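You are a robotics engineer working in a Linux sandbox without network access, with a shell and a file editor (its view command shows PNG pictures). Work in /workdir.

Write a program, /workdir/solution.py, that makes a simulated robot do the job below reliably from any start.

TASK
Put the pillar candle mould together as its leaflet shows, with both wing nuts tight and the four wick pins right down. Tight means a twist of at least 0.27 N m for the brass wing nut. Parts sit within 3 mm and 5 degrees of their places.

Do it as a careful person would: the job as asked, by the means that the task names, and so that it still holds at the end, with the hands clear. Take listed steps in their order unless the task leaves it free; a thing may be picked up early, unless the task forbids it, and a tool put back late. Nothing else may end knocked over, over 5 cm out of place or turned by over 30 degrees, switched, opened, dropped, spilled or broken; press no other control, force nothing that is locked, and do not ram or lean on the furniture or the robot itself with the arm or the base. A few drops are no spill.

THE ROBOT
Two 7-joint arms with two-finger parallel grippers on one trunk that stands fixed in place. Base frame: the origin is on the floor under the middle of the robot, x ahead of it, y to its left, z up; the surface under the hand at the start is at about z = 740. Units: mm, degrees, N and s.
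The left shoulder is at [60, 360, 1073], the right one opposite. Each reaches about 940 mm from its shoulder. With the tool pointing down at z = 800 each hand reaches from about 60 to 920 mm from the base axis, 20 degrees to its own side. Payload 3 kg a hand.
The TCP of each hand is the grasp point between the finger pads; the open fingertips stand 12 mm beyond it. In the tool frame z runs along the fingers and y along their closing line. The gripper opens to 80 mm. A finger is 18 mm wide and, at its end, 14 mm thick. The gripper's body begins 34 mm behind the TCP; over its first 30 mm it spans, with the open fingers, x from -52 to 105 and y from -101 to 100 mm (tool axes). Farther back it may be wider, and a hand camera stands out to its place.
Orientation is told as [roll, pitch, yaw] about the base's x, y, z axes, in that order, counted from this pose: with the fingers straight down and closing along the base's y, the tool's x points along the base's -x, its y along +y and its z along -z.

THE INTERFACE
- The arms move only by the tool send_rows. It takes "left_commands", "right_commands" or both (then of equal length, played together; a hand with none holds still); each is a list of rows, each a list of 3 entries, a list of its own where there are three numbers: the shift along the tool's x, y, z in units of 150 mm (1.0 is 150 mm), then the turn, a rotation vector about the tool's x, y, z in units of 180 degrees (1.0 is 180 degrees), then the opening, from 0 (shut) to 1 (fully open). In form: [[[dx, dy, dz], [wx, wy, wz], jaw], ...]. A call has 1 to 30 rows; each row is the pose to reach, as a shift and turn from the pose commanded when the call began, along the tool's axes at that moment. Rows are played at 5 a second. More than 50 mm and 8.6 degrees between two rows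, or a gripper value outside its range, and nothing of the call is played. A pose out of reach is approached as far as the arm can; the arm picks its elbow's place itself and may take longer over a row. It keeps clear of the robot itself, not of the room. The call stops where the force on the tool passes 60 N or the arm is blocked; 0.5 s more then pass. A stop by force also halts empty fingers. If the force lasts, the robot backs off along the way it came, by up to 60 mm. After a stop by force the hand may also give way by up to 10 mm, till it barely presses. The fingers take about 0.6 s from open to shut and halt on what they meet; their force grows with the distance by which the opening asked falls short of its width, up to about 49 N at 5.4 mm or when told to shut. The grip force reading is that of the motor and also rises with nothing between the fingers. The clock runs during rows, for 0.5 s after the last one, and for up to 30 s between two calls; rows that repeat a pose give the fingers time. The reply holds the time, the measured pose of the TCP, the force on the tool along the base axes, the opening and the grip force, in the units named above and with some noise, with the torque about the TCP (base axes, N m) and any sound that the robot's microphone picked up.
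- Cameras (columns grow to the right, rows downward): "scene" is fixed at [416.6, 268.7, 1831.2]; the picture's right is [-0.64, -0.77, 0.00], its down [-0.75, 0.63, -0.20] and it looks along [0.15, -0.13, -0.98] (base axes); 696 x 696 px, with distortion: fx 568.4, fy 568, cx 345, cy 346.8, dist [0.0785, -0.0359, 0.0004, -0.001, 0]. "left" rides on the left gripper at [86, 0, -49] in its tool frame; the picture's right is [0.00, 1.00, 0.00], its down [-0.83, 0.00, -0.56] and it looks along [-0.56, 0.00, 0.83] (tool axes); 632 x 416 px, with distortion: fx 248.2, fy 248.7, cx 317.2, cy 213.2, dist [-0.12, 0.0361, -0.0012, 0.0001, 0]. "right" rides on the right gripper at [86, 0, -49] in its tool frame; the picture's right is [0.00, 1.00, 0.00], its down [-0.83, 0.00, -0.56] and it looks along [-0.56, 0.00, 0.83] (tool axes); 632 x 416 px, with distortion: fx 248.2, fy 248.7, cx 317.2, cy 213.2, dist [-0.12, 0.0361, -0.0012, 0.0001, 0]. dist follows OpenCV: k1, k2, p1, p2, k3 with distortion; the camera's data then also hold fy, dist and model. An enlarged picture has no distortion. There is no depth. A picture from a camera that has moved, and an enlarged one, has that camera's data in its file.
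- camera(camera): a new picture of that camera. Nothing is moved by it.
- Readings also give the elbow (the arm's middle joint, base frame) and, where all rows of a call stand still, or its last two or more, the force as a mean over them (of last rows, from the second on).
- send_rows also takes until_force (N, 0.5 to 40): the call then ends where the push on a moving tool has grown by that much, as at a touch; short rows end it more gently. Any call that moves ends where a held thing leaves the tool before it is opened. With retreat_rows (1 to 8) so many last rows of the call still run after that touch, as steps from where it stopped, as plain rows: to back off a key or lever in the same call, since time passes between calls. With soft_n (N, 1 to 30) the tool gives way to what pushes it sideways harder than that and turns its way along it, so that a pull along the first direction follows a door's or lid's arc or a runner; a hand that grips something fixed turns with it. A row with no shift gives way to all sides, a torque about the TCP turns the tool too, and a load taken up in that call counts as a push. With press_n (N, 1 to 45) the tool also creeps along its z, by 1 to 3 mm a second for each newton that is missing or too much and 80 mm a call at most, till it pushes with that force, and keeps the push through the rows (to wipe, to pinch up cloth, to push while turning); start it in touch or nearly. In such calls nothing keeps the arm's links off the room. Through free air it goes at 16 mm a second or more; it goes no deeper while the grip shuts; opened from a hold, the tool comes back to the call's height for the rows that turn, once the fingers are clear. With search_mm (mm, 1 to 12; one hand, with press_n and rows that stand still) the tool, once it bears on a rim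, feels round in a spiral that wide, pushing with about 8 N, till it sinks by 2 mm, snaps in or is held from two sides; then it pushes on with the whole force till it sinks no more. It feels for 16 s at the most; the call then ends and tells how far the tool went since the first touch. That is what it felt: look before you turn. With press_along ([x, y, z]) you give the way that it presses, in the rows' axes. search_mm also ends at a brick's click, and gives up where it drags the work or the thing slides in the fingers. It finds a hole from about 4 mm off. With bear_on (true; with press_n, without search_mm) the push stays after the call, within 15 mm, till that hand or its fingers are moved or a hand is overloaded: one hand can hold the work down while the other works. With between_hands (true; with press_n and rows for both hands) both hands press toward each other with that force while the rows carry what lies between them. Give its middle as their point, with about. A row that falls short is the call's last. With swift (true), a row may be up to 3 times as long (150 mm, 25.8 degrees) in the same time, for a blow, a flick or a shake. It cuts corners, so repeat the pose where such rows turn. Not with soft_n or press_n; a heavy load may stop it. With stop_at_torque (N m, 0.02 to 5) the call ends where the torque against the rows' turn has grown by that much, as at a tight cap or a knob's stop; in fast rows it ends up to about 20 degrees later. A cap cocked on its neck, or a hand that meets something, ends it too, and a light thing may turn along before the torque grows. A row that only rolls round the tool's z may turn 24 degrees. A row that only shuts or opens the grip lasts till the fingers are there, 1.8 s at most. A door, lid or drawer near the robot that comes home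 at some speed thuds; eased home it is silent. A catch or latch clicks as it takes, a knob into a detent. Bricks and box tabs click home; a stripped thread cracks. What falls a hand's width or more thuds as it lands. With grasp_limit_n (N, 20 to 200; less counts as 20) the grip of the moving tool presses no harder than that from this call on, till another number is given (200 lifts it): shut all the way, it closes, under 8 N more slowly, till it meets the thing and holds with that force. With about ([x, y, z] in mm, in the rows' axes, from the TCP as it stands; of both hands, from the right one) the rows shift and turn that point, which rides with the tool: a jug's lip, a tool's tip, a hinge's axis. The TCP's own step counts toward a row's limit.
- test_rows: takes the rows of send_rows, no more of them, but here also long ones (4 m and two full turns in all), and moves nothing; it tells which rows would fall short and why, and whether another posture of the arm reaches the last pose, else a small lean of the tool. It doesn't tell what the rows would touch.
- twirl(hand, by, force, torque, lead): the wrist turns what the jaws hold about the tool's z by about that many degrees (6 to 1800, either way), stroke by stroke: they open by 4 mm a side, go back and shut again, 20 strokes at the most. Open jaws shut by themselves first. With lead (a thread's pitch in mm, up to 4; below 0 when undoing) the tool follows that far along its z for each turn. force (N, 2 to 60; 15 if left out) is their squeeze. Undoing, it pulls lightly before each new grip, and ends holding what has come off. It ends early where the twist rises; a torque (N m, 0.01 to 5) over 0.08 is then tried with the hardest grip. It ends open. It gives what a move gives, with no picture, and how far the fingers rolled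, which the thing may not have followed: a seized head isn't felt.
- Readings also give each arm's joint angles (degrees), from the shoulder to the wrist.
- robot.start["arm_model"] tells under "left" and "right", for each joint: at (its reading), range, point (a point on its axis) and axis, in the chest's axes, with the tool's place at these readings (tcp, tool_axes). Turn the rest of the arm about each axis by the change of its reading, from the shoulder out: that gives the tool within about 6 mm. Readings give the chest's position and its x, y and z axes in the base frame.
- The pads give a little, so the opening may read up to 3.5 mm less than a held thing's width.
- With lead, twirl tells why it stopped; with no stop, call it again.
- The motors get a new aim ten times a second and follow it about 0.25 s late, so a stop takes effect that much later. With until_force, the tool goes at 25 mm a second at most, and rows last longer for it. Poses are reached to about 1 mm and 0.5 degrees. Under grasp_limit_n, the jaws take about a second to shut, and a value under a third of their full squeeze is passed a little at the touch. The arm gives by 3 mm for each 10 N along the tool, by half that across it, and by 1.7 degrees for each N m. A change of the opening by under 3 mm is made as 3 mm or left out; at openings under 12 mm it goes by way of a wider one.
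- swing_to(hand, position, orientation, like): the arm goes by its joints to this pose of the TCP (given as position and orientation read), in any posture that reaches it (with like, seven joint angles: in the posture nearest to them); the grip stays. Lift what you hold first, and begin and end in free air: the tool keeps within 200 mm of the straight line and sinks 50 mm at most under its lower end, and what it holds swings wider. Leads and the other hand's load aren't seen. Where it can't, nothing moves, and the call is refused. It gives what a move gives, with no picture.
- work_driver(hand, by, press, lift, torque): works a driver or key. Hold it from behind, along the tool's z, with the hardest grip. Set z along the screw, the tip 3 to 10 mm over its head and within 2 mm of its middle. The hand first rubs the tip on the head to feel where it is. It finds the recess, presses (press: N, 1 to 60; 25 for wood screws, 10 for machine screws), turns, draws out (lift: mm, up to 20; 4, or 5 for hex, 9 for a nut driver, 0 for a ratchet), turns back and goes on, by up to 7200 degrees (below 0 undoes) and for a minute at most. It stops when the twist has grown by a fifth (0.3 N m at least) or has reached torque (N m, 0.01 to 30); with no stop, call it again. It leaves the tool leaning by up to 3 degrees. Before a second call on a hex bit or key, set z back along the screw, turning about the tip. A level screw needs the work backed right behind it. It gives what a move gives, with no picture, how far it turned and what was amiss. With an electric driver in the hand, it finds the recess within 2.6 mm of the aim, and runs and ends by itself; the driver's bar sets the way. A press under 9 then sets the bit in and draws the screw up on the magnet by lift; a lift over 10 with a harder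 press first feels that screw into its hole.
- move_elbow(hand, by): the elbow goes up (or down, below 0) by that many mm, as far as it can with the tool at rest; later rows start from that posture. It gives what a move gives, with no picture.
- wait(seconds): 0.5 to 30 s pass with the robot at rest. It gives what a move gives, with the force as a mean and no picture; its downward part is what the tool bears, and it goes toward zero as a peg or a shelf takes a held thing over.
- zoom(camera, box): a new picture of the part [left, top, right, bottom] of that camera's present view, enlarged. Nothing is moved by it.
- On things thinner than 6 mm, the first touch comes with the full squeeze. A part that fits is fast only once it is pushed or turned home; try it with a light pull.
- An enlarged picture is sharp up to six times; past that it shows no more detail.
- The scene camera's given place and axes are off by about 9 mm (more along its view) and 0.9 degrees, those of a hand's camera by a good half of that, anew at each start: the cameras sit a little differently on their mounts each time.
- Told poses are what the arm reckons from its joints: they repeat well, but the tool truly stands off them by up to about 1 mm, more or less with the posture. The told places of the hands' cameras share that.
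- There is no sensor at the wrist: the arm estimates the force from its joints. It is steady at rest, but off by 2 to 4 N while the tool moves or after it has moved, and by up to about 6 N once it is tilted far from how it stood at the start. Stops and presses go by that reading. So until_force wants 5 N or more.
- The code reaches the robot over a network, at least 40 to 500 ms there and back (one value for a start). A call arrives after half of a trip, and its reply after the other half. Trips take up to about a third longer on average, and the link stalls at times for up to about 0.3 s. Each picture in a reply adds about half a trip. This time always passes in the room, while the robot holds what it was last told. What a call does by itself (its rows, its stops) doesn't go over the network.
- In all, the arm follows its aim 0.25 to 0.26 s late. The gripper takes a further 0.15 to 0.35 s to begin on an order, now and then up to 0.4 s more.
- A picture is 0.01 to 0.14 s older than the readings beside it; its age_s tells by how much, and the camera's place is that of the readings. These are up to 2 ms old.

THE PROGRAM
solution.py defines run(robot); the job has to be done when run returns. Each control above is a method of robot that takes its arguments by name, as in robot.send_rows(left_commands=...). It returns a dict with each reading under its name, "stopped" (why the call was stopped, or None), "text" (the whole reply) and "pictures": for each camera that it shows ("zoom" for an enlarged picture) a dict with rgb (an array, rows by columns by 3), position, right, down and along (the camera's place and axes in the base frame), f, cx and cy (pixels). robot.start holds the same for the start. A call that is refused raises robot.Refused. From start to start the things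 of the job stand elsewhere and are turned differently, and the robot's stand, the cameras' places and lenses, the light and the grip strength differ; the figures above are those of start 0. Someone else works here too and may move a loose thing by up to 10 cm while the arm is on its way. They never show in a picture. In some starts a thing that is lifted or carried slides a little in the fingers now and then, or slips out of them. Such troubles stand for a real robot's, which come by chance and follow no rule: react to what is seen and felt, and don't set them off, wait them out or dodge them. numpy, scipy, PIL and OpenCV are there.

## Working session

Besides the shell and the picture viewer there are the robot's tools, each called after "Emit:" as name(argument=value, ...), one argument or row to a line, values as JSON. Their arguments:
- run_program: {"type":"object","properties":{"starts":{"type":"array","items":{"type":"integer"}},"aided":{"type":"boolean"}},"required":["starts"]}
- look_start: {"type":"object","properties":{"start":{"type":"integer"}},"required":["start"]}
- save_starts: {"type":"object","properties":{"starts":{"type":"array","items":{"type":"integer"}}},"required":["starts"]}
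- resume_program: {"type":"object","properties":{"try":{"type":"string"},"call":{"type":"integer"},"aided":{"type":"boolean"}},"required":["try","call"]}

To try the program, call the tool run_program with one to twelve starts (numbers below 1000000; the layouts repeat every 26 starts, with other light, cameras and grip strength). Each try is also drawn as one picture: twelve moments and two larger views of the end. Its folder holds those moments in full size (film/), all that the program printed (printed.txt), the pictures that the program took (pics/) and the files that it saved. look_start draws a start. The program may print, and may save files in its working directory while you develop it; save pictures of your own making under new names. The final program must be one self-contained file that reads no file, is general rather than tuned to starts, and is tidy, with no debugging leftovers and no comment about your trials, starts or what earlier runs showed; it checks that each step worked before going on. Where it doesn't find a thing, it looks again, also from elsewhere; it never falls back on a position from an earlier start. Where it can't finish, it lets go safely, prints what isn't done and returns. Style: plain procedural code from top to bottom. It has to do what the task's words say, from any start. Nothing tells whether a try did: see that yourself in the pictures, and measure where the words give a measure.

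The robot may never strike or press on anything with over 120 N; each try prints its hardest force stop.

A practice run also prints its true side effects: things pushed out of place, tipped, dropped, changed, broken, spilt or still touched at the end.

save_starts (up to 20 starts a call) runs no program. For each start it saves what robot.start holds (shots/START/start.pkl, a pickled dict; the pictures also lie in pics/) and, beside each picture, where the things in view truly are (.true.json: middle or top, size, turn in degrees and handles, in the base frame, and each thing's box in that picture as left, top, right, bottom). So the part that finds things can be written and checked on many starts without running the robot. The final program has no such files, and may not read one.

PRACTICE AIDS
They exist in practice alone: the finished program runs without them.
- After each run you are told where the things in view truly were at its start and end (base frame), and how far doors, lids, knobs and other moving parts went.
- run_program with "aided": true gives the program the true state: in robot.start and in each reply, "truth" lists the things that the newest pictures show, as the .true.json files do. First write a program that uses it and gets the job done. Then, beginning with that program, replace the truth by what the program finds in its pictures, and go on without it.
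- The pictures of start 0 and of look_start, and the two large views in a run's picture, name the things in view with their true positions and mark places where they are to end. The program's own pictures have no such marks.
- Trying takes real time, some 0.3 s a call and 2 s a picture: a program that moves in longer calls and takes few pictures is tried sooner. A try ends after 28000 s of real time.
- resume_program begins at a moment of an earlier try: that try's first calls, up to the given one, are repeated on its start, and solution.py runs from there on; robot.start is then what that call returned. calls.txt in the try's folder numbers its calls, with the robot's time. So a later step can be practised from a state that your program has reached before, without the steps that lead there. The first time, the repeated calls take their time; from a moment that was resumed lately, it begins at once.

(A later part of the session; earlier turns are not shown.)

```bash
cd /workdir/dev; cat p4_plan.py p5_survey.py
```

```text
# ---------------------------------------------------------------- keeping clear of things

def shell(xs, ys, zs):
    """Points all over the faces of a box."""
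    ticks = [np.linspace(low, high, int(abs(high - low) / 12) + 2) for low, high in (xs, ys, zs)]
    points = block(*ticks)
    return points[sum(np.isin(points[:, k], ticks[k][[0, -1]]) for k in range(3)) > 0]


HAND = np.vstack([shell((-22, 22), (-101, 101), (-34, -90)), shell((-52, -22), (-18, 18), (-44, -82)),
                  shell((-29, 29), (-72, 72), (-76, -108)), shell((-20, 20), (45, 88), (-105, -135)),
                  shell((78, 110), (-14, 14), (-47, -82)),
                  *(shell((x, x + 12), (-12, 12), (-102 + x / 4, -110 + x / 4)) for x in (30, 45, 60)),
                  *(ring(45, z)[::3] for z in range(-100, -240, -20))])


def wrist_place(hand, position, axes):
    """Where the arm's wrist joint lies when the tool stands like this."""
    top = position - 207 * axes[:, 2]
    outward = top - SHOULDER[hand]
    outward -= outward.dot(axes[:, 2]) * axes[:, 2]
    return top - 88 * outward / length(outward)


def stretch(hand, position, attitude):
    return length(wrist_place(hand, position, frame(attitude)) - SHOULDER[hand])


def in_reach(hand, position, attitude):
    """Whether the arm takes this pose with its elbow up and its wrist joints clear of their ends."""
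    axes = frame(attitude)
    arm = wrist_place(hand, position, axes) - SHOULDER[hand]
    span, twist = length(arm), SIDE[hand] * (attitude[0] - bearing(hand, position))
    if not (270 < span < FULL_STRETCH and -192 < twist < (45 if attitude[1] < -20 else 105)):
        return False
    forearm = 12 + np.degrees(np.arccos((47600 + span ** 2) / (786 * span)) - np.arcsin(arm[2] / span))
    outward, sideways = np.degrees(np.arcsin(axes[:, 2] @ turn("z", heading(arm))[:, :2]))
    return outward < 10 or 90 - forearm - outward > abs(sideways) / 2 - 22


def yaws(hand, position, step=10):
    """The yaws that the wrist can take at this place."""
    return bearing(hand, position) + SIDE[hand] * np.arange(-195, 106, step)


def hull_points(hand, position, attitude, opening, load=None):
    """Points on the outside of the hand, the lower arm and the load."""
    axes = frame(attitude)
    wrist = wrist_place(hand, position, axes)
    inward = (SHOULDER[hand] - wrist) / length(SHOULDER[hand] - wrist)
    level = np.cross(inward, UP) / length(inward[:2])
    underside = ring(62, 0)[:31:2] @ np.array([level, np.cross(inward, level), inward])
    arm = [wrist + reach * inward + underside for reach in range(-50, 200, 14)]
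    carried = [carry(load.held, solid[::3]) for solid in solids_of(load.kind)] if load else []
    return np.vstack([carry((position, axes), np.vstack([HAND, *fingers(opening)[1:], *carried]))] + arm)


def solids_of(kind):
    return SHAPES[kind].solids or [shell((-142, 142), (-26, 26), (0, PLATE_THICK))]


def slab(pose, half, top, middle=(0, 0), slope=0.0, radius=0.0):
    """An obstacle that is solid all the way down, with its top this high above the pose."""
    x, y, _ = carry(pose, [*middle, 0])
    yaw = np.radians(heading(pose[1][:, 0]))
    return [x, y, np.cos(yaw), np.sin(yaw), *half, radius, pose[0][2] + top, slope]


def column(points):
    middle = (points[:, :2].min(0) + points[:, :2].max(0)) / 2
    return slab(upright([*middle, 0]), (0, 0), points[:, 2].max(), radius=length(points[:, :2] - middle).max())


def obstacles(but=None):
    found = S.scenery + [slab(S.stand, (148, 37), STAND_TOP), slab(S.holder, (90, 27), HOLDER_TOP)]
    found += [slab(S.plate_rest, (81, 10), -7)] + [slab(S.plate_rest, (7.5, 38), 0, (x, 0)) for x in (-81, 81)]
    found += [slab(S.stand, (0, 0), ROD_TOP, (x, 0), radius=4) for x in RODS]
    for part in S.parts:
        if part is not but and part.held is None:
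            if part.kind == "plate":
                found.append(slab(part.pose, (142, 26), PLATE_THICK))
            else:
                found += [column(carry(part.pose, solid)) for solid in solids_of(part.kind)]
    return np.array(found)


def gaps(points, around):
    """How far these points stay from each obstacle nearby."""
    near = length(around[:, :2] - points[0, :2]) < 420 + around[:, 4:6].max(1)
    x, y, cos, sin, half_u, half_v, radius, top, slope = np.float32(around[near]).T[:, :, None]
    px, py, pz = np.float32(points).T
    u, v = (px - x) * cos + (py - y) * sin, (py - y) * cos - (px - x) * sin
    a, b = abs(u) - half_u, abs(v) - half_v
    beside = np.hypot(a.clip(0), b.clip(0)) + np.maximum(a, b).clip(None, 0) - radius
    above = (pz - top - slope * v.clip(-half_v, half_v)) / np.hypot(1, slope)
    return np.maximum(beside, above).min(1)


def swept(points, shift):
    return np.vstack([points + share * shift for share in np.linspace(0, 1, int(2 + length(shift) / 20))])


def balked(position, attitude):
    """Whether the hand has been stopped before on its way down to nearly this pose."""
    return any(length((position - place)[:2]) < 12 and position[2] < place[2] + 12 and length(attitude - turned) < 15
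               for place, turned in S.balked)


def cheapest(options, opening, but=None, sweep=None):
    """The best of some options (hand, position, attitude, cost), counting crowding; None if all hit something."""
    around, best = obstacles(but), None
    options = [(*way, cost + abs(way[2][0] - S.att[way[0]][0]) / 180 + S.dice.uniform(0, 5 * S.setbacks))
               for *way, cost in options]
    for hand, position, attitude, cost in sorted(options, key=lambda option: option[3]):
        if best and cost >= best.cost:
            break
        ends = [position] if sweep is None else [position, position + sweep]
        if all(in_reach(hand, end, attitude) for end in ends) and not balked(position, attitude):
            points = hull_points(hand, position, attitude, opening)
            gap = gaps(points, around)
            if sweep is not None and gap.min() > 0.5:
                gap = gaps(swept(points, sweep), around)
            cost += ((16 - gap).clip(0) ** 2).sum() / 16 + max(stretch(hand, position, attitude) - FULL_STRETCH + 12, 0)
            if gap.min() > 0.5 and points[:, 2].min() > S.table + 0.5 and not (best and cost >= best.cost):
                best = SimpleNamespace(hand=hand, position=position, attitude=vec(*attitude), cost=cost, gap=gap.min())
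    return best


def load_of(hand):
    return next((part for part in S.parts if part.held is not None and part.hand == hand), None)


def route(hand, position, attitude):
    """Way points up, across and down to a pose, high enough for the hand and its load to pass over all."""
    def drawn_in(place):
        outward = (place - SHOULDER[hand]) * (1, 1, 0)
        return place - outward * max(1 - 770 / length(outward), 0)
    start, begin, around = S.at[hand], S.att[hand], obstacles()
    level = [(start, begin), (position, attitude)]
    if length(attitude - begin) > 15:
        level[1:1] = (drawn_in(start), begin), (drawn_in(position), attitude)
        if max(length(begin[1:]), length(attitude[1:])) > 20 and abs(attitude[0] - begin[0]) > 20:
            level[2:2] = (drawn_in(start), begin * (1, 0, 0)), (drawn_in(position), attitude * (1, 0, 0))
    steps = [(a + share * (b - a), p + share * (q - p)) for (a, p), (b, q) in zip(level, level[1:])
             for share in np.linspace(0, 1, int(2 + length(b - a) / 15 + length(q - p) / 8))]
    floor = vec(-np.inf, -np.inf, min(max(start[2], position[2]), S.table + 200))
    for place, turned in steps:
        while gaps(hull_points(hand, np.maximum(place, floor), turned, S.jaw[hand], load_of(hand)), around).min() < 18:
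            floor += 10 * UP
    return [(np.maximum(place, floor), turned) for place, turned in level] + [(position, attitude)]


def raise_elbow(hand):
    """Brings the elbow back up if it has wandered to one side."""
    sideways = (reading(hand, "elbow") - SHOULDER[hand]) @ turn("z", bearing(hand, S.at[hand]))[:, 1]
    if abs(sideways) > 140 and abs(S.att[hand][1]) < 12:
        S.reply = S.robot.move_elbow(hand=hand, by=150)
        resync(hand)


def unwind(hand):
    """Takes an arm that is wound up or overstretched into free air, and swings it back to its usual posture."""
    for place, turned in route(hand, vec(540, 380 * SIDE[hand], 1080), np.zeros(3)):
        move(hand, place, turned)
    S.reply = S.robot.swing_to(hand=hand, position=place.tolist(), orientation=[0, 0, 0], like=[0, 0, 0, 118, 0, 62, 0])
    resync(hand)


def go_round(hand, position, attitude):
    """Goes to a pose by a way that is clear of the things. It feels its way down into a narrow place."""
    shoulder, elbow = reading(hand, "joint angles")[2:4]
    if (abs(shoulder) > 80 or elbow < 24) and not load_of(hand):
        unwind(hand)
    way = route(hand, vec(*position), vec(*attitude))
    if way[0][0][2] > S.at[hand][2] + 1:
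        go(hand, *way[0], step=25)
    if not load_of(hand):
        raise_elbow(hand)
    narrow = gaps(hull_points(hand, *way[-1], S.jaw[hand], load_of(hand)), obstacles()).min() < 8
    for (last, before), (place, turned) in zip(way, way[1:]):
        if length(place - last) + length(turned - before) > 0.01:
            stopped = move(hand, place, turned, **({"until_force": 15} if narrow and place is way[-1][0] else {}))
            if stopped:
                S.balked += [] if load_of(hand) else way[-1:]
                raise Trouble("the arm stopped on its way: " + stopped)


def park(hand):
    if length(S.at[hand] - PARK[hand]) > 20:
        go_round(hand, PARK[hand], (0, 0, 0))


def travel(hand, position, attitude):
    """Goes to a pose by a clear way, with the other arm parked."""
    park(OTHER[hand])
    go_round(hand, position, attitude)


def vantages(hand, target):
    """Two poses from which a hand's camera sees a place from different sides."""
    around, options = obstacles(), []
    for distance in (170, 240, 320, 420):
        for attitude in ((yaw, tilt, 0) for yaw in yaws(hand, target, 30) for tilt in (0, 15)):
            position = aim(hand, target, distance, attitude)
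            eye = carry((position, frame(attitude)), S.mount[hand][0])
            screened = (gaps(np.linspace(target, eye, 30)[6:], around) < 8).any()
            options.append((hand, position, attitude, distance / 20 + 20 * screened))
    first = cheapest(options, 80)
    if not first:
        return []
    apart = [min(length((frame(option[2]) - frame(first.attitude)) @ S.mount[hand][1][:, 2]), 0.75) for option in options]
    return first, cheapest([(*way, cost - 25 * angle) for (*way, cost), angle in zip(options, apart)], 80)


# ---------------------------------------------------------------- getting to know the table

LOOKOUTS = (((560, 150, 1100), (0, 15, 0)), ((540, 380, 1080), (0, 15, 0)), ((750, 380, 1080), (0, 10, 0)),
            ((700, 30, 1080), (-20, 10, 0)), ((540, -40, 1080), (-10, 15, 0)))
SHIFTS = ((0, 0, 0), (-70, 60, -20), (-30, -40, -50))  # of the lookouts, for further looks


def go(hand, position=None, attitude=None, **options):
    stopped = move(hand, position, attitude, **options)
    if stopped:
        raise Trouble("the arm stopped on its way: " + stopped)


def look_round(shift=(0, 0, 0)):
    """Pictures of the whole work place from high above."""
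    views = []
    for position, attitude in LOOKOUTS:
        go("left", vec(*position) + shift, attitude)
        views.append(look("left"))
    return views


def silhouettes(but=None):
    """The solids of the parts, as they may hide something in a picture."""
    return [carry(part.pose, solid) for part in S.parts if part is not but for solid in solids_of(part.kind)]


def stand_edges(views, spread, reach):
    """The stand's edges in those of the pictures that show it well."""
    fits = [fit([view], SHAPES["stand"], S.stand, spread, reach, rods(S.stand) + silhouettes()) for view in views]
    return [match for _, quality, matches in fits if quality > 0.6 for match in matches]


def calibrate_left(views):
    """Finds the stand, the table's height and how the left camera sits on its hand."""
    matches = stand_edges(views, (10, 10, 10, 0.7, 0.7, 3), 25)
    S.stand = solve_mount("left", matches, S.stand, vec(30, 30, 30, 5))
    for yaw in (-180, -90, 0, 80):
        go("left", vec(*S.stand[0][:2], S.at["left"][2]), (yaw, 0, 0))
        go("left", S.stand[0] + 175 * UP)
        matches += stand_edges([look("left"), look("left", S.stand[0] + STAND_TOP * UP, 70)], (3, 3, 3, 0.5, 0.5, 1), 6)
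    S.stand = solve_mount("left", matches, S.stand, vec(30, 30, 30, 5))
    set_jaws("left", 0)
    go("left", carry(S.stand, (RODS[0], 0, 175)), (0, 0, 0))
    go("left", carry(S.stand, (RODS[0], 0, ROD_TOP + TIP + 20)))
    if not move("left", S.at["left"] - 50 * UP, step=2.5, until_force=7):
        raise Trouble("the stand's rod is not where it was seen")
    S.table = S.at["left"][2] - TIP - ROD_TOP
    go("left", S.at["left"] + 50 * UP)
    S.stand = solve_mount("left", matches, (vec(*S.stand[0][:2], S.table), S.stand[1]), vec(5, 5, 0.01, 2))
    S.jaw["left"] = 80
    for yaw in heading(S.stand[1][:, 0]) + vec(-90, 90):
        go("left", S.stand[0] + 160 * UP, (yaw, 0, 0))
        go("left", S.stand[0] + 50 * UP)
        matches += stand_edges([look("left"), look("left", S.stand[0] + STAND_TOP * UP, 45)], (1, 1, 1, 0.2, 0.2, 0.5), 3)
        go("left", S.stand[0] + 160 * UP)
    S.stand = solve_mount("left", matches, S.stand, vec(5, 5, 0.01, 2))
    S.calibrated.add("left")
    for view in views:
        view.eye = nudged(view.told, S.mount_error["left"])


def calibrate_right():
    target, views = carry(S.stand, (SEATS[-1], 0, 40)), []
    for vantage in vantages("right", target):
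        travel("right", vantage.position, vantage.attitude)
        views += [look("right"), look("right", target, 80)]
    matches = stand_edges(views, (10, 10, 10, 0.7, 0.7, 1), 20)
    learn_wood(views[0])
    if matches:
        solve_mount("right", matches, S.stand, np.full(4, 0.01))
        S.calibrated.add("right")


def new_part(kind, pose):
    """held is the pose in the tool's frame, seat the place in the mould, sure whether the pose can be trusted."""
    S.parts.append(SimpleNamespace(kind=kind, pose=pose, held=None, hand=None, seat=None, done=False, sure=kind != "nut"))


def loose(kind):
    return [part for part in S.parts if part.kind == kind and part.seat is None]


def map_scenery(leaflet):
    """Notes as obstacles the leaflet, the neighbours' leaflets and things on both sides of it, and the wall."""
    def area(near, far, right, left, top):
        return slab(S.bench, ((far - near) / 2, (left - right) / 2), top, (foot + (near + far) / 2, (left + right) / 2))
    foot, edge = carry(inverse(S.bench), leaflet[0])[0], S.bench_width
    facing = S.bench[0], S.bench[1] @ turn("z", -90)
    S.scenery = [slab(leaflet, (215, 74), 139, (0, 71), slope=1.77),
                 *(slab(facing, (250, 72), 135, (x, foot + 70), slope=1.83) for x in (380, -edge - 320)),
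                 area(-165, 0, -230, -44, 28), area(-310, -185, -230, -63, 80), area(-340, 100, -600, -230, 125),
                 area(-330, -160, edge + 50, edge + 500, 28), area(-160, 100, edge + 50, edge + 500, 60),
                 area(195, 300, -600, edge + 500, 150)]


def find_things(views):
    """Notes all the parts and the things round them. Returns False if the pictures do not show all."""
    S.bench, S.bench_width = find_bench(views)
    leaflet, quality, _ = fit(views, SHAPES["leaflet"], find_bar(views, "leaflet", 5)[1], (10, 10, 0.1, 0.1, 0.1, 2), 25)
    holder_score, S.holder = find_holder(views)
    plate_score, S.plate_rest = find_bar(views, "plate", PLATE_ON_REST)
    print("SCORE leaflet holder plate", quality, holder_score, plate_score)
    found = [("plate", S.plate_rest)] + [("pin", upright([*xy, S.table + PIN_IN_HOLDER])) for _, xy in pins_in_holder(views)]
    for kind in ("plug", "tube", "nut", "guide"):
        found += [(kind, upright([*xy, S.table])) for score, xy in spot(views, kind)[:len(PLACES[kind])] if score > 0.3]
        print("SCORE", kind, [(round(s, 2), p.round().tolist()) for s, p in spot(views, kind)[:len(PLACES[kind]) + 1]])
    if min(quality, holder_score, plate_score) < 0.45 or len(found) < sum(map(len, PLACES.values())):
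        return False
    for kind, pose in found:
        new_part(kind, pose)
    map_scenery(leaflet)
    S.laid_out, S.first_tones = found, [np.log(view.soft + 12) for view in views[:len(LOOKOUTS)]]
    return True


def survey():
    go("right", PARK["right"], (0, 0, 0))
    views = []
    for shift in SHIFTS:
        views += look_round(shift)
        if "left" not in S.calibrated:
            learn_wood(views[0])
            S.bench, S.bench_width = find_bench(views)
            score, S.stand = find_bar(views, "stand", STAND_TOP)
            print("SCORE stand", score)
            if score < 0.4:
                continue
            calibrate_left(views)
        if find_things(views):
            return calibrate_right()
    raise Trouble("not all parts of the mould are to be seen")
```

```bash
cd /workdir/dev; cat p6_handle.py
```

```text
# ---------------------------------------------------------------- picking up and putting down

def extent(part):
    return carry(part.pose, np.vstack(solids_of(part.kind)))


def middle_of(part):
    """The middle of a part, or of a pin's knob."""
    return carry(part.pose, solids_of("pin")[0]).mean(0) if part.kind == "pin" else extent(part).mean(0)


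def in_front(view, piece, part):
    points = extent(part)
    return piece[:, 2].max() > points[:, 2].max() - 8 and length(piece - view.eye[0]).min() < length(points - view.eye[0]).min()


def in_holder(pose):
    return lean(pose) < 6 and (abs(carry(inverse(S.holder), pose[0])) < (90, 27, 20)).all()


def supposed(kind, pose):
    return SimpleNamespace(kind=kind, pose=pose, held=None, seat=None)


def visible_shape(part):
    """A part's shape, less what is sunk in the mould or the holder, and squashed if it is rubber in a grip."""
    shape, scale, floor = SHAPES[part.kind], 1, vec(-np.inf, -np.inf, 0)
    if part.kind == "plug" and part.held is not None:
        scale = (1, (reading(part.hand, "opening") + 1.5) / WIDTH["plug"], 1)
    if part.kind in ("plug", "guide", "pin") and part.seat is not None:
        floor[2] = S.table + HOME[part.kind] + ENTRY[part.kind] - part.pose[0][2]
    elif part.kind == "pin" and part.held is None and in_holder(part.pose):
        floor[2] = HOLDER_TOP - PIN_IN_HOLDER
        shape = shape_of(shape.solids + [ring(3.6, 0)])
    return shape_of([np.maximum(solid * scale, floor) for solid in shape.solids],
                    [mark * scale for mark in shape.marks], shape.shades)


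def sight(part, views, spread, reach, axes=np.eye(3), needed=0.5):
    """Fits a part's pose to some pictures. Returns whether the part is there."""
    pieces = rods(S.stand) + silhouettes(part)
    blockers = [piece for piece in pieces if any(in_front(view, piece, part) for view in views)]
    pose, quality, _ = fit(views, visible_shape(part), part.pose, spread, reach, blockers, axes)
    if quality > needed:
        part.pose = pose
    return quality > needed


def postures(kind):
    """The ways that a part may stand, lie or lean, as rotations."""
    step = 9 if kind == "pin" else 22.5
    slants = np.arange(step, {"pin": 118, "tube": 91}.get(kind, 179), step)
    axes = [(yaw, slant) for slant in slants for yaw in np.arange(0, 360, step / np.sin(np.radians(slant)))]
    if kind == "plate":
        return turn("ZYZ", [(yaw, 0, 0) for yaw in range(-178, 1, 2)])
    if kind == "nut":
        ways = [(yaw, slant, 0) for slant in (0, 180) for yaw in range(0, 180, 15)]
        ways += [(yaw, 90, roll) for yaw in range(0, 360, 15) for roll in (71, 90, 109)]
        return turn("ZYZ", ways + [(*axis, roll) for axis in axes[::2] for roll in (0, 45, 90, 135)])
    return turn("ZYZ", [(*axis, 0) for axis in [(0, 0)] + axes + [(0, 180)] * (kind in ("plug", "guide"))])


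def colouring(part, view):
    """Where a picture shows a part's colour that no other part of its kind accounts for."""
    others = [carry(other.pose, solid) for other in S.parts for solid in solids_of(other.kind)
              if other.kind == part.kind and other is not part and other.sure]
    return colour_match(part.kind, *hues(view, np.log(view.soft + 12))) * ~(view.hidden | cover(view, others, 3))


def patches(kind, views, colours, points):
    """How plainly the two best pictures show a patch of a part's colour and size at each of these points."""
    scores = []
    for view, colour in zip(views, colours):
        radius = PATCH[kind] * view.lens["f"] / np.percentile(length(points - view.eye[0]), 20)
        patch = cv2.GaussianBlur(colour, (0, 0), 0.6 * radius) - cv2.GaussianBlur(colour, (0, 0), 1.5 * radius)
        u, v = np.int32(project(view, points).round().clip(-1, patch.shape[::-1])).T
        scores.append(np.pad(patch, (0, 1))[v, u])
    return np.sort(scores, axis=0)[-2:].sum(0)


def best_offset(views, shape, pose, offsets):
    """The one of some offsets of a pose that the pictures' edges bear out best."""
    votes = np.zeros(len(offsets))
    for view in views:
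        edge, normals, shades = (values[::3] for values in outline(view, shape, pose, ()))
        if len(edge) >= 10:
            step = 1.4 * scale_at(view, carry(pose, edge))
            pixels = project(view, np.vstack(carry(pose, edge) + offsets[:, None])).reshape(len(offsets), -1, 2)
            votes += np.sqrt(contrast(cv2.GaussianBlur(view.soft, (0, 0), 0.6 * step), pixels, normals * step, shades)).mean(1)
    return offsets[votes.argmax()]


def posed_at(kind, middle, axes):
    """The pose with a part's middle at a place, or over it if the table is in the way."""
    trial = supposed(kind, (np.zeros(3), axes))
    x, y, z = middle - middle_of(trial)
    return vec(x, y, max(z, S.table - extent(trial)[:, 2].min())), axes


def guesses(kind, views, colours, place):
    """Sets of poses near a place for a part that is looked for, the likeliest set first."""
    if kind in ("plate", "tube"):  # bare metal has no colour of its own
        poses = [posed_at(kind, place, axes) for axes in postures(kind)]
        yield poses
        offsets = block(range(-54, 55, 3), range(-54, 55, 3), range(-16, 33, 8))
        yield [(pose[0] + best_offset(views, SHAPES[kind], pose, offsets), pose[1]) for pose in poses]
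        return
    points = block(place[0] + np.arange(-90, 91, 3), place[1] + np.arange(-90, 91, 3), S.table + np.arange(5, 150, 3))
    for _ in range(3):
        patch = points[(patches(kind, views, colours, points) * (1 - length(points - place) / 300)).argmax()]
        yield [posed_at(kind, patch, axes) for axes in postures(kind)]
        blobs = [cv2.connectedComponents(np.uint8(colour > 0.2))[1] for colour in colours]
        colours = [colour * ~np.isin(blob, blob[cover(view, [patch + ring(PATCH[kind], 0)], 0)])
                   for view, colour, blob in zip(views, colours, blobs)]


def recognise(part, views, place):
    """The pose of a part near a place that explains the pictures best, as (quality, pose)."""
    kind, blockers, reach = part.kind, rods(S.stand), 6 if part.kind == "pin" else 12
    colours, found = [colouring(part, view) for view in views], []
    for poses in guesses(kind, views, colours, place):
        for guess in sorted(poses, key=lambda pose: -support(views, SHAPES[kind], pose, blockers, reach))[:10]:
            trial = supposed(kind, guess)
            screens = [piece for piece in silhouettes(part) if any(in_front(view, piece, trial) for view in views)]
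            pose, quality, _ = fit(views, visible_shape(trial), guess, (8, 8, 8, 12, 12, 12), reach, blockers + screens)
            solids = [carry(pose, solid) for solid in solids_of(kind)]
            if kind not in ("tube", "plate"):
                inside = [colour[cover(view, solids[:1], 0)] for view, colour in zip(views, colours)]
                quality *= ramp(min(pixels.sum() / max(len(pixels), 1) for pixels in inside), 0.05, 0.25)
            quality *= not taken(part, middle_of(supposed(kind, pose)))
            found.append((quality - max(S.table - 1.5 - np.vstack(solids)[:, 2].min(), 0) / 20, pose))
        if max(quality for quality, _ in found) > 0.72:
            break
    return max(found, key=lambda entry: entry[0])


def taken(part, place):
    """Whether another part of the same kind is known to be at a place, and not just under it."""
    offsets = [place - middle_of(other) for other in S.parts if other.kind == part.kind and other is not part and other.sure]
    return any(length(offset[:2]) < PATCH[part.kind] and offset[2] < PATCH[part.kind] / 2 for offset in offsets)


def stood_on_table(pose):
    return upright([*pose[0][:2], S.table], heading(pose[1][:, 0]))


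def examine(part, place):
    """Looks closely at a place from two sides. Returns whether the part is near it, in whatever posture."""
    for _ in range(2):
        views = []
        for vantage in vantages("left", place) or vantages("right", place):
            S.jaw[vantage.hand] = 80
            travel(vantage.hand, vantage.position, vantage.attitude)
            views.append(look(vantage.hand, place, {"plate": 160, "pin": 120}.get(part.kind, 85)))
        quality, pose = recognise(part, views, place) if views else (0, part.pose)
        aimed, place = place, middle_of(supposed(part.kind, pose))
        print("EXAMINE", part.kind, quality, place, lean(pose))
        if quality > 0.8 or quality < 0.5 or length(place - aimed) < 25:
            break
    if quality < 0.6:
        return False
    part.pose = stood_on_table(pose) if lean(pose) < 5 and pose[0][2] < S.table + 4 and part.kind != "pin" else pose
    return True


def confirm(part):
    """Looks how a part has come to lie where it was put."""
    if not examine(part, vec(*middle_of(part)[:2], S.table + PATCH[part.kind])):
        raise Trouble("the " + part.kind + " did not stay where it was put")
    part.sure = True


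def gripped(part, hand):
    """Whether the opening suits the part. Rubber squashes, and a pin may be held by its shaft."""
    return -{"plug": 17.5, "pin": 12.2}.get(part.kind, 4.5) < reading(hand, "opening") - WIDTH[part.kind] < 4


def check_load(part):
    """Measures how a part lies in the fingers. Returns the picture, or None if the part is not made out."""
    part.pose = chain(tool_pose(part.hand), part.held)
    if not gripped(part, part.hand):
        raise Trouble("the " + part.kind + " has left the fingers")
    view = look(part.hand, extent(part), 12)
    spread = vec(2, 0.4, 2, 0.4, 1 if part.kind == "pin" else 3, 3 if part.kind == "nut" else 0.6)
    for slack, needed in ((1, 0.6), (3, 0.4)):
        if sight(part, [view], spread * slack, 6 * slack, view.tool[1], needed):
            shift, axes = chain(inverse(view.tool), part.pose)
            ray = shift - S.mount[part.hand][0]
            part.held = shift + LOOKS_NEARER.get(part.kind, 0) * ray / length(ray), axes
            return view
    return None


def lowest_tip(attitude):
    """From the TCP to about where the tips of the shut fingers are lowest."""
    corners = block((-9, 9), (-14, 14), (TIP,)) @ frame(attitude).T
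    return np.average(corners, 0, np.exp(-corners[:, 2] / 2))


def floor_under(part):
    return S.table if part.kind == "plate" else max(extent(part)[:, 2].min(), S.table)


def grip_point(part, attitude, lower=0):
    """Where the TCP holds a part: on its axis, but high enough for the finger tips to clear what it lies on."""
    point, upward = carry(part.pose, (0, 0, GRIP_HEIGHT[part.kind] - lower)), frame(attitude)[2]
    if part.kind == "nut" and lean(part.pose) > 45:  # one wing tip may lie on the table
        point -= lowest_tip(attitude) * (1, 1, 0)
    return vec(*point[:2], max(point[2], floor_under(part) + 0.8 + abs(upward) @ (9, 0, TIP)))


def grip_yaw(part):
    return heading(part.pose[1][:, 0]) + 90 if part.kind in KEYED else heading(part.pose[1][:, 2])


def tilt_cost(part, yaw, tilt):
    """How ill a tilt suits a grip. A lying part is best taken so that tilting the tool can stand it up."""
    slant, axes = lean(part.pose), part.pose[1]
    towards = np.cos(np.radians(yaw - heading(axes[:, 2])))
    if slant <= ASKEW:
        return abs(tilt - towards * slant) / 10 + 4 * (tilt != 0) + slant * (1 - abs(towards)) / 2
    if slant >= 180 - ASKEW:
        return min(abs(tilt - 52), abs(tilt + 30))
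    if part.kind == "nut" and abs(tilt) > 25 and abs(axes[2, 0]) > 0.14:  # the pads' corners would miss the lower wing
        return np.inf
    least_lean = slant - towards * tilt - (55 if towards < 0 else 45 if part.kind in ("tube", "pin") else 30)
    if least_lean > FALLS_UPRIGHT[part.kind]:
        return abs(tilt) / 10 + 25
    return abs(tilt) / 10 + max(least_lean, 0) / 4 + 10 * (part.kind == "nut" and abs(tilt) > 20)


def makeshift_grips(pin, hand):
    """The ways to grip a lying pin across its shaft, or by the two ends of its knob with a finger over the shaft."""
    for yaw, skew, tilt in block(grip_yaw(pin) + np.arange(-360, 361, 180), (0, -12, 12, -24, 24), range(-50, 51, 10)):
        cost = 40 + abs(tilt) / 10 + abs(skew) + 60 * (hand == "right")
        across, lengthwise = (yaw + skew, tilt, 0), (yaw + skew + 90, tilt, 0)
        for lower in (0, 35, 60, 85, 105):
            yield hand, grip_point(pin, across, lower), across, cost
        for aside in (0, -5, 5):
            yield hand, middle_of(pin) - frame(lengthwise) @ (aside, 0, TIP + 2.4), lengthwise, cost + 15 + abs(aside)


def grips(part, hand):
    """The ways to grip a part."""
    slant, choices, tilts = lean(part.pose), yaws(hand, part.pose[0]), [*range(-50, 51, 10), 52]
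    if part.kind in KEYED or ASKEW < slant < 180 - ASKEW:
        choices, tilts = grip_yaw(part) + np.arange(-360, 361, 180), range(-50, 56, 5)
    for yaw in choices:
        for tilt in tilts:
            position, cost = grip_point(part, (yaw, tilt, 0)), tilt_cost(part, yaw, tilt) + 60 * (hand == "right")
            if cost < np.inf:
                yield hand, position, (yaw, tilt, 0), cost
            if slant <= ASKEW and abs(tilt) >= 20 and part.kind in ("plug", "tube", "guide"):  # the very tips reach farther
                yield hand, position + 7 * np.sign(tilt) * turn("z", yaw)[:, 0], (yaw, tilt, 0), cost + 15
    if part.kind == "pin" and slant > 45:
        yield from makeshift_grips(part, hand)


def best_grip(part):
    return cheapest([grip for hand in SIDE for grip in grips(part, hand)], WIDTH[part.kind] + 13, part)


def hover(way):
    """The place above a pose from where a part is looked at, as high as the arm reaches."""
    heights = [height for height in (70, 55, 40) if stretch(way.hand, way.position + height * UP, way.attitude) < FULL_STRETCH]
    return way.position + max(heights, default=30) * UP


def approach(part, way):
    """Goes above a pose at a part and looks where exactly the part is, from elsewhere if it is hidden from there."""
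    opening, place = S.jaw[way.hand], middle_of(part)
    travel(way.hand, hover(way), way.attitude)
    spread = (5, 5, 0.2, 1.5, 1.5, 3) if part.kind == "pin" or lean(part.pose) > 5 else (5, 5, 0.2, 0.1, 0.1, 3)
    if not sight(part, [look(way.hand, extent(part), 25)], spread, 12):
        part.sure = examine(part, place)
        if not part.sure or length(middle_of(part) - place) > 12:
            raise Trouble("the " + part.kind + " is not where it was")
        S.jaw[way.hand] = opening
        travel(way.hand, hover(way), way.attitude)


def edge_distance(points):
    """How far places lie from the left edge of the table."""
    return S.bench_width - carry(inverse(S.bench), points)[..., 1]


def rolls(part):
    return part.kind in ("tube", "pin") and lean(part.pose) > 45


def touches(part):
    """The ways to set the tips of the shut fingers on the top of a part, or their end flat on a pin's shaft."""
    top = vec(*middle_of(part)[:2], min(extent(part)[:, 2].max(), floor_under(part) + (17 if part.kind == "plug" else 99)))
    for hand in SIDE:
        outward = turn("z", bearing(hand, top))[:, 0]
        for attitude in block(yaws(hand, top, 8), (0, 15, -15, 22, -22, 30, -30), (0, 20, -20, 30, -30, 36, -36)):
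            cost, down = length(attitude[1:]) / 10 + 10 * (hand == "right"), frame(attitude)[:, 2]
            if part.kind == "pin":
                for along in (15, 35, 55, 75):
                    lift = 2 + TIP * abs(down @ part.pose[1][:, 2])
                    yield hand, carry(part.pose, (0, 0, along)) - TIP * down + lift * UP, attitude, cost + abs(attitude[2]) / 2
            else:
                for short in (0, 8):
                    yield hand, top - lowest_tip(attitude) - short * outward, attitude, cost + 2 * short


def pushes(part, shift):
    """The ways to set the shut fingers down about 10 mm behind a part, to push it in this direction."""
    ahead, middle = shift / length(shift), middle_of(part)
    behind = middle + (((extent(part) - middle) @ ahead).min() - 22) * ahead
    for hand in SIDE:
        for attitude in block(heading(shift) + np.arange(-360, 361, 90), (0, 15, -15, 25, -25, 45), (0, 15, -15)):
            position = vec(*behind[:2], floor_under(part) + 2.5) - lowest_tip(attitude)
            yield hand, position, attitude, abs(attitude[1]) / 10 + abs(attitude[2]) / 3 + 10 * (hand == "right")


def helpful_shifts(part):
    """The clear ways along the table to places where a part can be gripped, the best first."""
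    pose, points, around, found = part.pose, extent(part)[::5] + 2 * UP, obstacles(part), []
    grazing = min(gaps(points, around).min(), 0) - 3
    for direction in ring(1, 0)[::3] @ (turn("z", grip_yaw(part)) if rolls(part) else S.stand[1]).T:
        for distance in (40, 80, 130, 200, 280):
            part.pose = pose[0] + distance * direction, pose[1]
            on_table = edge_distance(extent(part)).min() > 20 and extent(part)[:, 0].min() > 340
            if not on_table or gaps(swept(points, distance * direction), around).min() < grazing:
                break
            grip = best_grip(part)
            found += [(grip.cost + distance / 10, distance * direction)] if grip else []
            if grip and grip.cost < 15:
                break
    part.pose = pose
    return [shift for _, shift in sorted(found, key=lambda entry: entry[0])]


def best_stroke(part):
    """How to slide a part to where it can be gripped, as (way, stroke, whether it is pushed rather than dragged by its top)."""
    shifts = helpful_shifts(part)
    for shift in shifts[:20]:
        stroke = shift * (1 + 10 / length(shift))
        way = cheapest(pushes(part, shift), 0, part, stroke)
        if way and cheapest([(way.hand, way.position, way.attitude, 0)], 0):
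            return way, stroke, True
    for shift in [shift for shift in shifts if not rolls(part) or abs(wrap(heading(shift) - grip_yaw(part), 180)) < 5][:12]:
        way = cheapest(touches(part), 0, part, shift)
        if way:
            return way, shift, False
    raise Trouble("there is no room to grip the " + part.kind)


def draw_in(part):
    """Slides a part that cannot be gripped where it lies towards a place where it can."""
    way, stroke, pushing = best_stroke(part)
    hand, planned, S.jaw[way.hand] = way.hand, extent(part).mean(0), 60
    approach(part, way)
    position = way.position + extent(part).mean(0) - planned
    if length(position - way.position) > 2.5 and not cheapest([(hand, position, way.attitude, 0)], 0, part):
        return
    set_jaws(hand, 0)
    go(hand, vec(*position[:2], S.at[hand][2]))
    part.sure = False
    move(hand, position - (0 if pushing else 15) * UP, step=3, until_force=7)
    if S.at[hand][2] > position[2] + 6:
        S.balked.append((position, way.attitude))
        raise Trouble("the fingers do not get down to the " + part.kind)
    position[2] = S.at[hand][2] - (0 if pushing else 2)
    go(hand, position)
    go(hand, position + stroke, step=5, until_force=25)
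    go(hand, S.at[hand] + 50 * UP)
    part.pose = part.pose[0] + stroke * (0.9 if pushing else 0.6), part.pose[1]
    confirm(part)


def pick(part, grip):
    """Grips a part. Returns False if the grip does not suit the part as it is seen from close by."""
    hand, attitude = grip.hand, grip.attitude
    offset, planned = grip.position - grip_point(part, attitude), grip_yaw(part)
    S.jaw[hand] = WIDTH[part.kind] + 13
    approach(part, grip)
    position = grip_point(part, attitude) + offset
    if part.kind in KEYED or ASKEW < lean(part.pose) < 180 - ASKEW:
        attitude[0] += wrap(grip_yaw(part) - planned, 180)
    if not cheapest([(hand, position, attitude, 0)], S.jaw[hand], part):
        return False
    go(hand, vec(*position[:2], position[2] + 25 if grip.gap > 8 else S.at[hand][2]), attitude)
    part.sure = False
    if move(hand, position, step=8, until_force=10) and length(S.at[hand] - position) > 2.5:
        S.balked.append((position, attitude))
        raise Trouble("the fingers do not get down to the " + part.kind)
    set_jaws(hand, 0, grasp_limit_n=20 if part.kind == "nut" and lean(part.pose) > 45 else 200)
    if not gripped(part, hand):
        raise Trouble("the grip on the " + part.kind + " failed")
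    shift, axes = chain(inverse(tool_pose(hand)), part.pose)
    if part.kind not in KEYED and lean(part.pose) > 5:
        square = axes[:, 2] * ((1, 0, 1) if abs(axes[1, 2]) < 0.7 else (0, 1, 0))
        straighten = Rotation.align_vectors([square], [axes[:, 2]])[0].as_matrix()
        shift, axes = straighten @ shift, straighten @ axes
    shift[1] = -GRIP_HEIGHT[part.kind] * axes[1, 2]
    part.hand, part.held = hand, (shift, axes if part.kind in KEYED else axes @ turn("z", heading(axes[1]) - 90))
    return True


def carrying(part, place, yaw):
    """The tool's position and attitude that stand a held part upright at a place."""
    x, y, z = part.held[1][:, 2]
    attitude = vec(yaw, heading((np.hypot(y, z), x)), heading((-z, -y)))
    return place - frame(attitude) @ part.held[0], attitude


def let_go(part):
    hand = part.hand
    part.pose = chain(tool_pose(hand), part.held)
    set_jaws(hand, WIDTH[part.kind] + 11)
    part.held = None
    go(hand, S.at[hand] + 60 * UP, step=20)


def free_spots(near):
    """Places on the table with much room round them, that the left hand reaches from straight above."""
    around = obstacles()
    tall = np.vstack([around[around[:, 7] > S.table + 30], slab(S.stand, (148, 37), ROD_TOP)])
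    spots = block(np.arange(460, 740, 20), np.arange(-100, 520, 20), (S.table,))
    spots = spots[edge_distance(spots) > 70]
    room = np.array([min(gaps(spot[None], around).min() + 45, gaps(spot[None], tall).min(), 115) for spot in spots])
    worth = room - length(spots - near) / 40 - (length((spots - SHOULDER["left"])[:, :2]) - 720).clip(0)
    for _ in range(6):
        best = spots[worth.argmax()]
        yield best, (115 - worth.max()) / 10
        worth[length(spots - best) < 70] = -np.inf


def load_points(part, position, attitude):
    return carry(chain((position, frame(attitude)), part.held), np.vstack(solids_of(part.kind)))


def resting(part, spot, attitude):
    """Where the tool has to be for its load to touch the table at a spot."""
    points = load_points(part, np.zeros(3), attitude)
    return spot - (*points[:, :2].mean(0), points[:, 2].min())


def regrip_cost(kind, spot, top):
    """How awkward it is to stand up a part that lies at a spot with its top to that heading."""
    yaw, tilt = (top, 50) if kind in ("tube", "pin") else (top + 180, -15)
    ways = [[("left", spot + 17 * UP, (wrap(yaw + off + 60) - 60, tilt, 0), 0)] for off in (-15, 15)]
    return sum(getattr(cheapest(way, WIDTH[kind] + 13), "cost", 50) for way in ways)


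def landings(part):
    """The ways to put a held part down: upright, else on its side, else as it was taken."""
    x, _, z = part.held[1][:, 2]
    erect, hand, around = heading((-z, x)), part.hand, obstacles()
    for spot, crowding in free_spots(part.pose[0]):
        again = {}
        for tilt in {S.att[hand][1].round(), *range(-55, 66, 5), erect if abs(erect) < 55 else 0}:
            slant = lean(chain((spot, frame((0, tilt, 0))), part.held))
            if slant < FALLS_UPRIGHT[part.kind]:
                cost = slant
            elif 78 < slant < 101 or abs(slant - lean(part.pose)) < 3:
                cost = 100 + abs(slant - 87) + 3 * max(slant - 92, 0)
            else:
                continue
            drop = max(S.table + 1.5 - resting(part, spot, (0, tilt, 0))[2] - (HAND @ frame((0, tilt, 0))[2]).min(), 0)
            for yaw in yaws(hand, spot, 15) if drop < (9 if lean(part.pose) > 135 else 1) else ():
                attitude, extra = (yaw, tilt, 0), crowding + drop
                position = resting(part, spot, attitude) + drop * UP
                if cost >= 100:  # it has to be taken up again as it will lie
                    top = round(heading(frame(attitude) @ part.held[1][:, 2]) / 15) * 15
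                    if top not in again:
                        again[top] = regrip_cost(part.kind, spot, top)
                    extra += again[top]
                if gaps(load_points(part, position, attitude), around).min() > 10:
                    yield hand, position, attitude, cost + extra


def set_down(part):
    """Puts a held part down on a free spot, as nearly upright as the hand can."""
    landing = cheapest(landings(part), WIDTH[part.kind] + 11)
    if not landing:
        raise Trouble("there is no room to put the " + part.kind + " down")
    hand, attitude = part.hand, landing.attitude
    spot = landing.position - resting(part, np.zeros(3), attitude)
    travel(hand, landing.position + 12 * UP, attitude)
    beyond = 0.7 if check_load(part) else 8
    move(hand, resting(part, spot, attitude) - beyond * UP, step=3, until_force=8)
    let_go(part)
    if lean(part.pose) < 6:
        part.pose, part.sure = stood_on_table(part.pose), True
    else:
        confirm(part)
```

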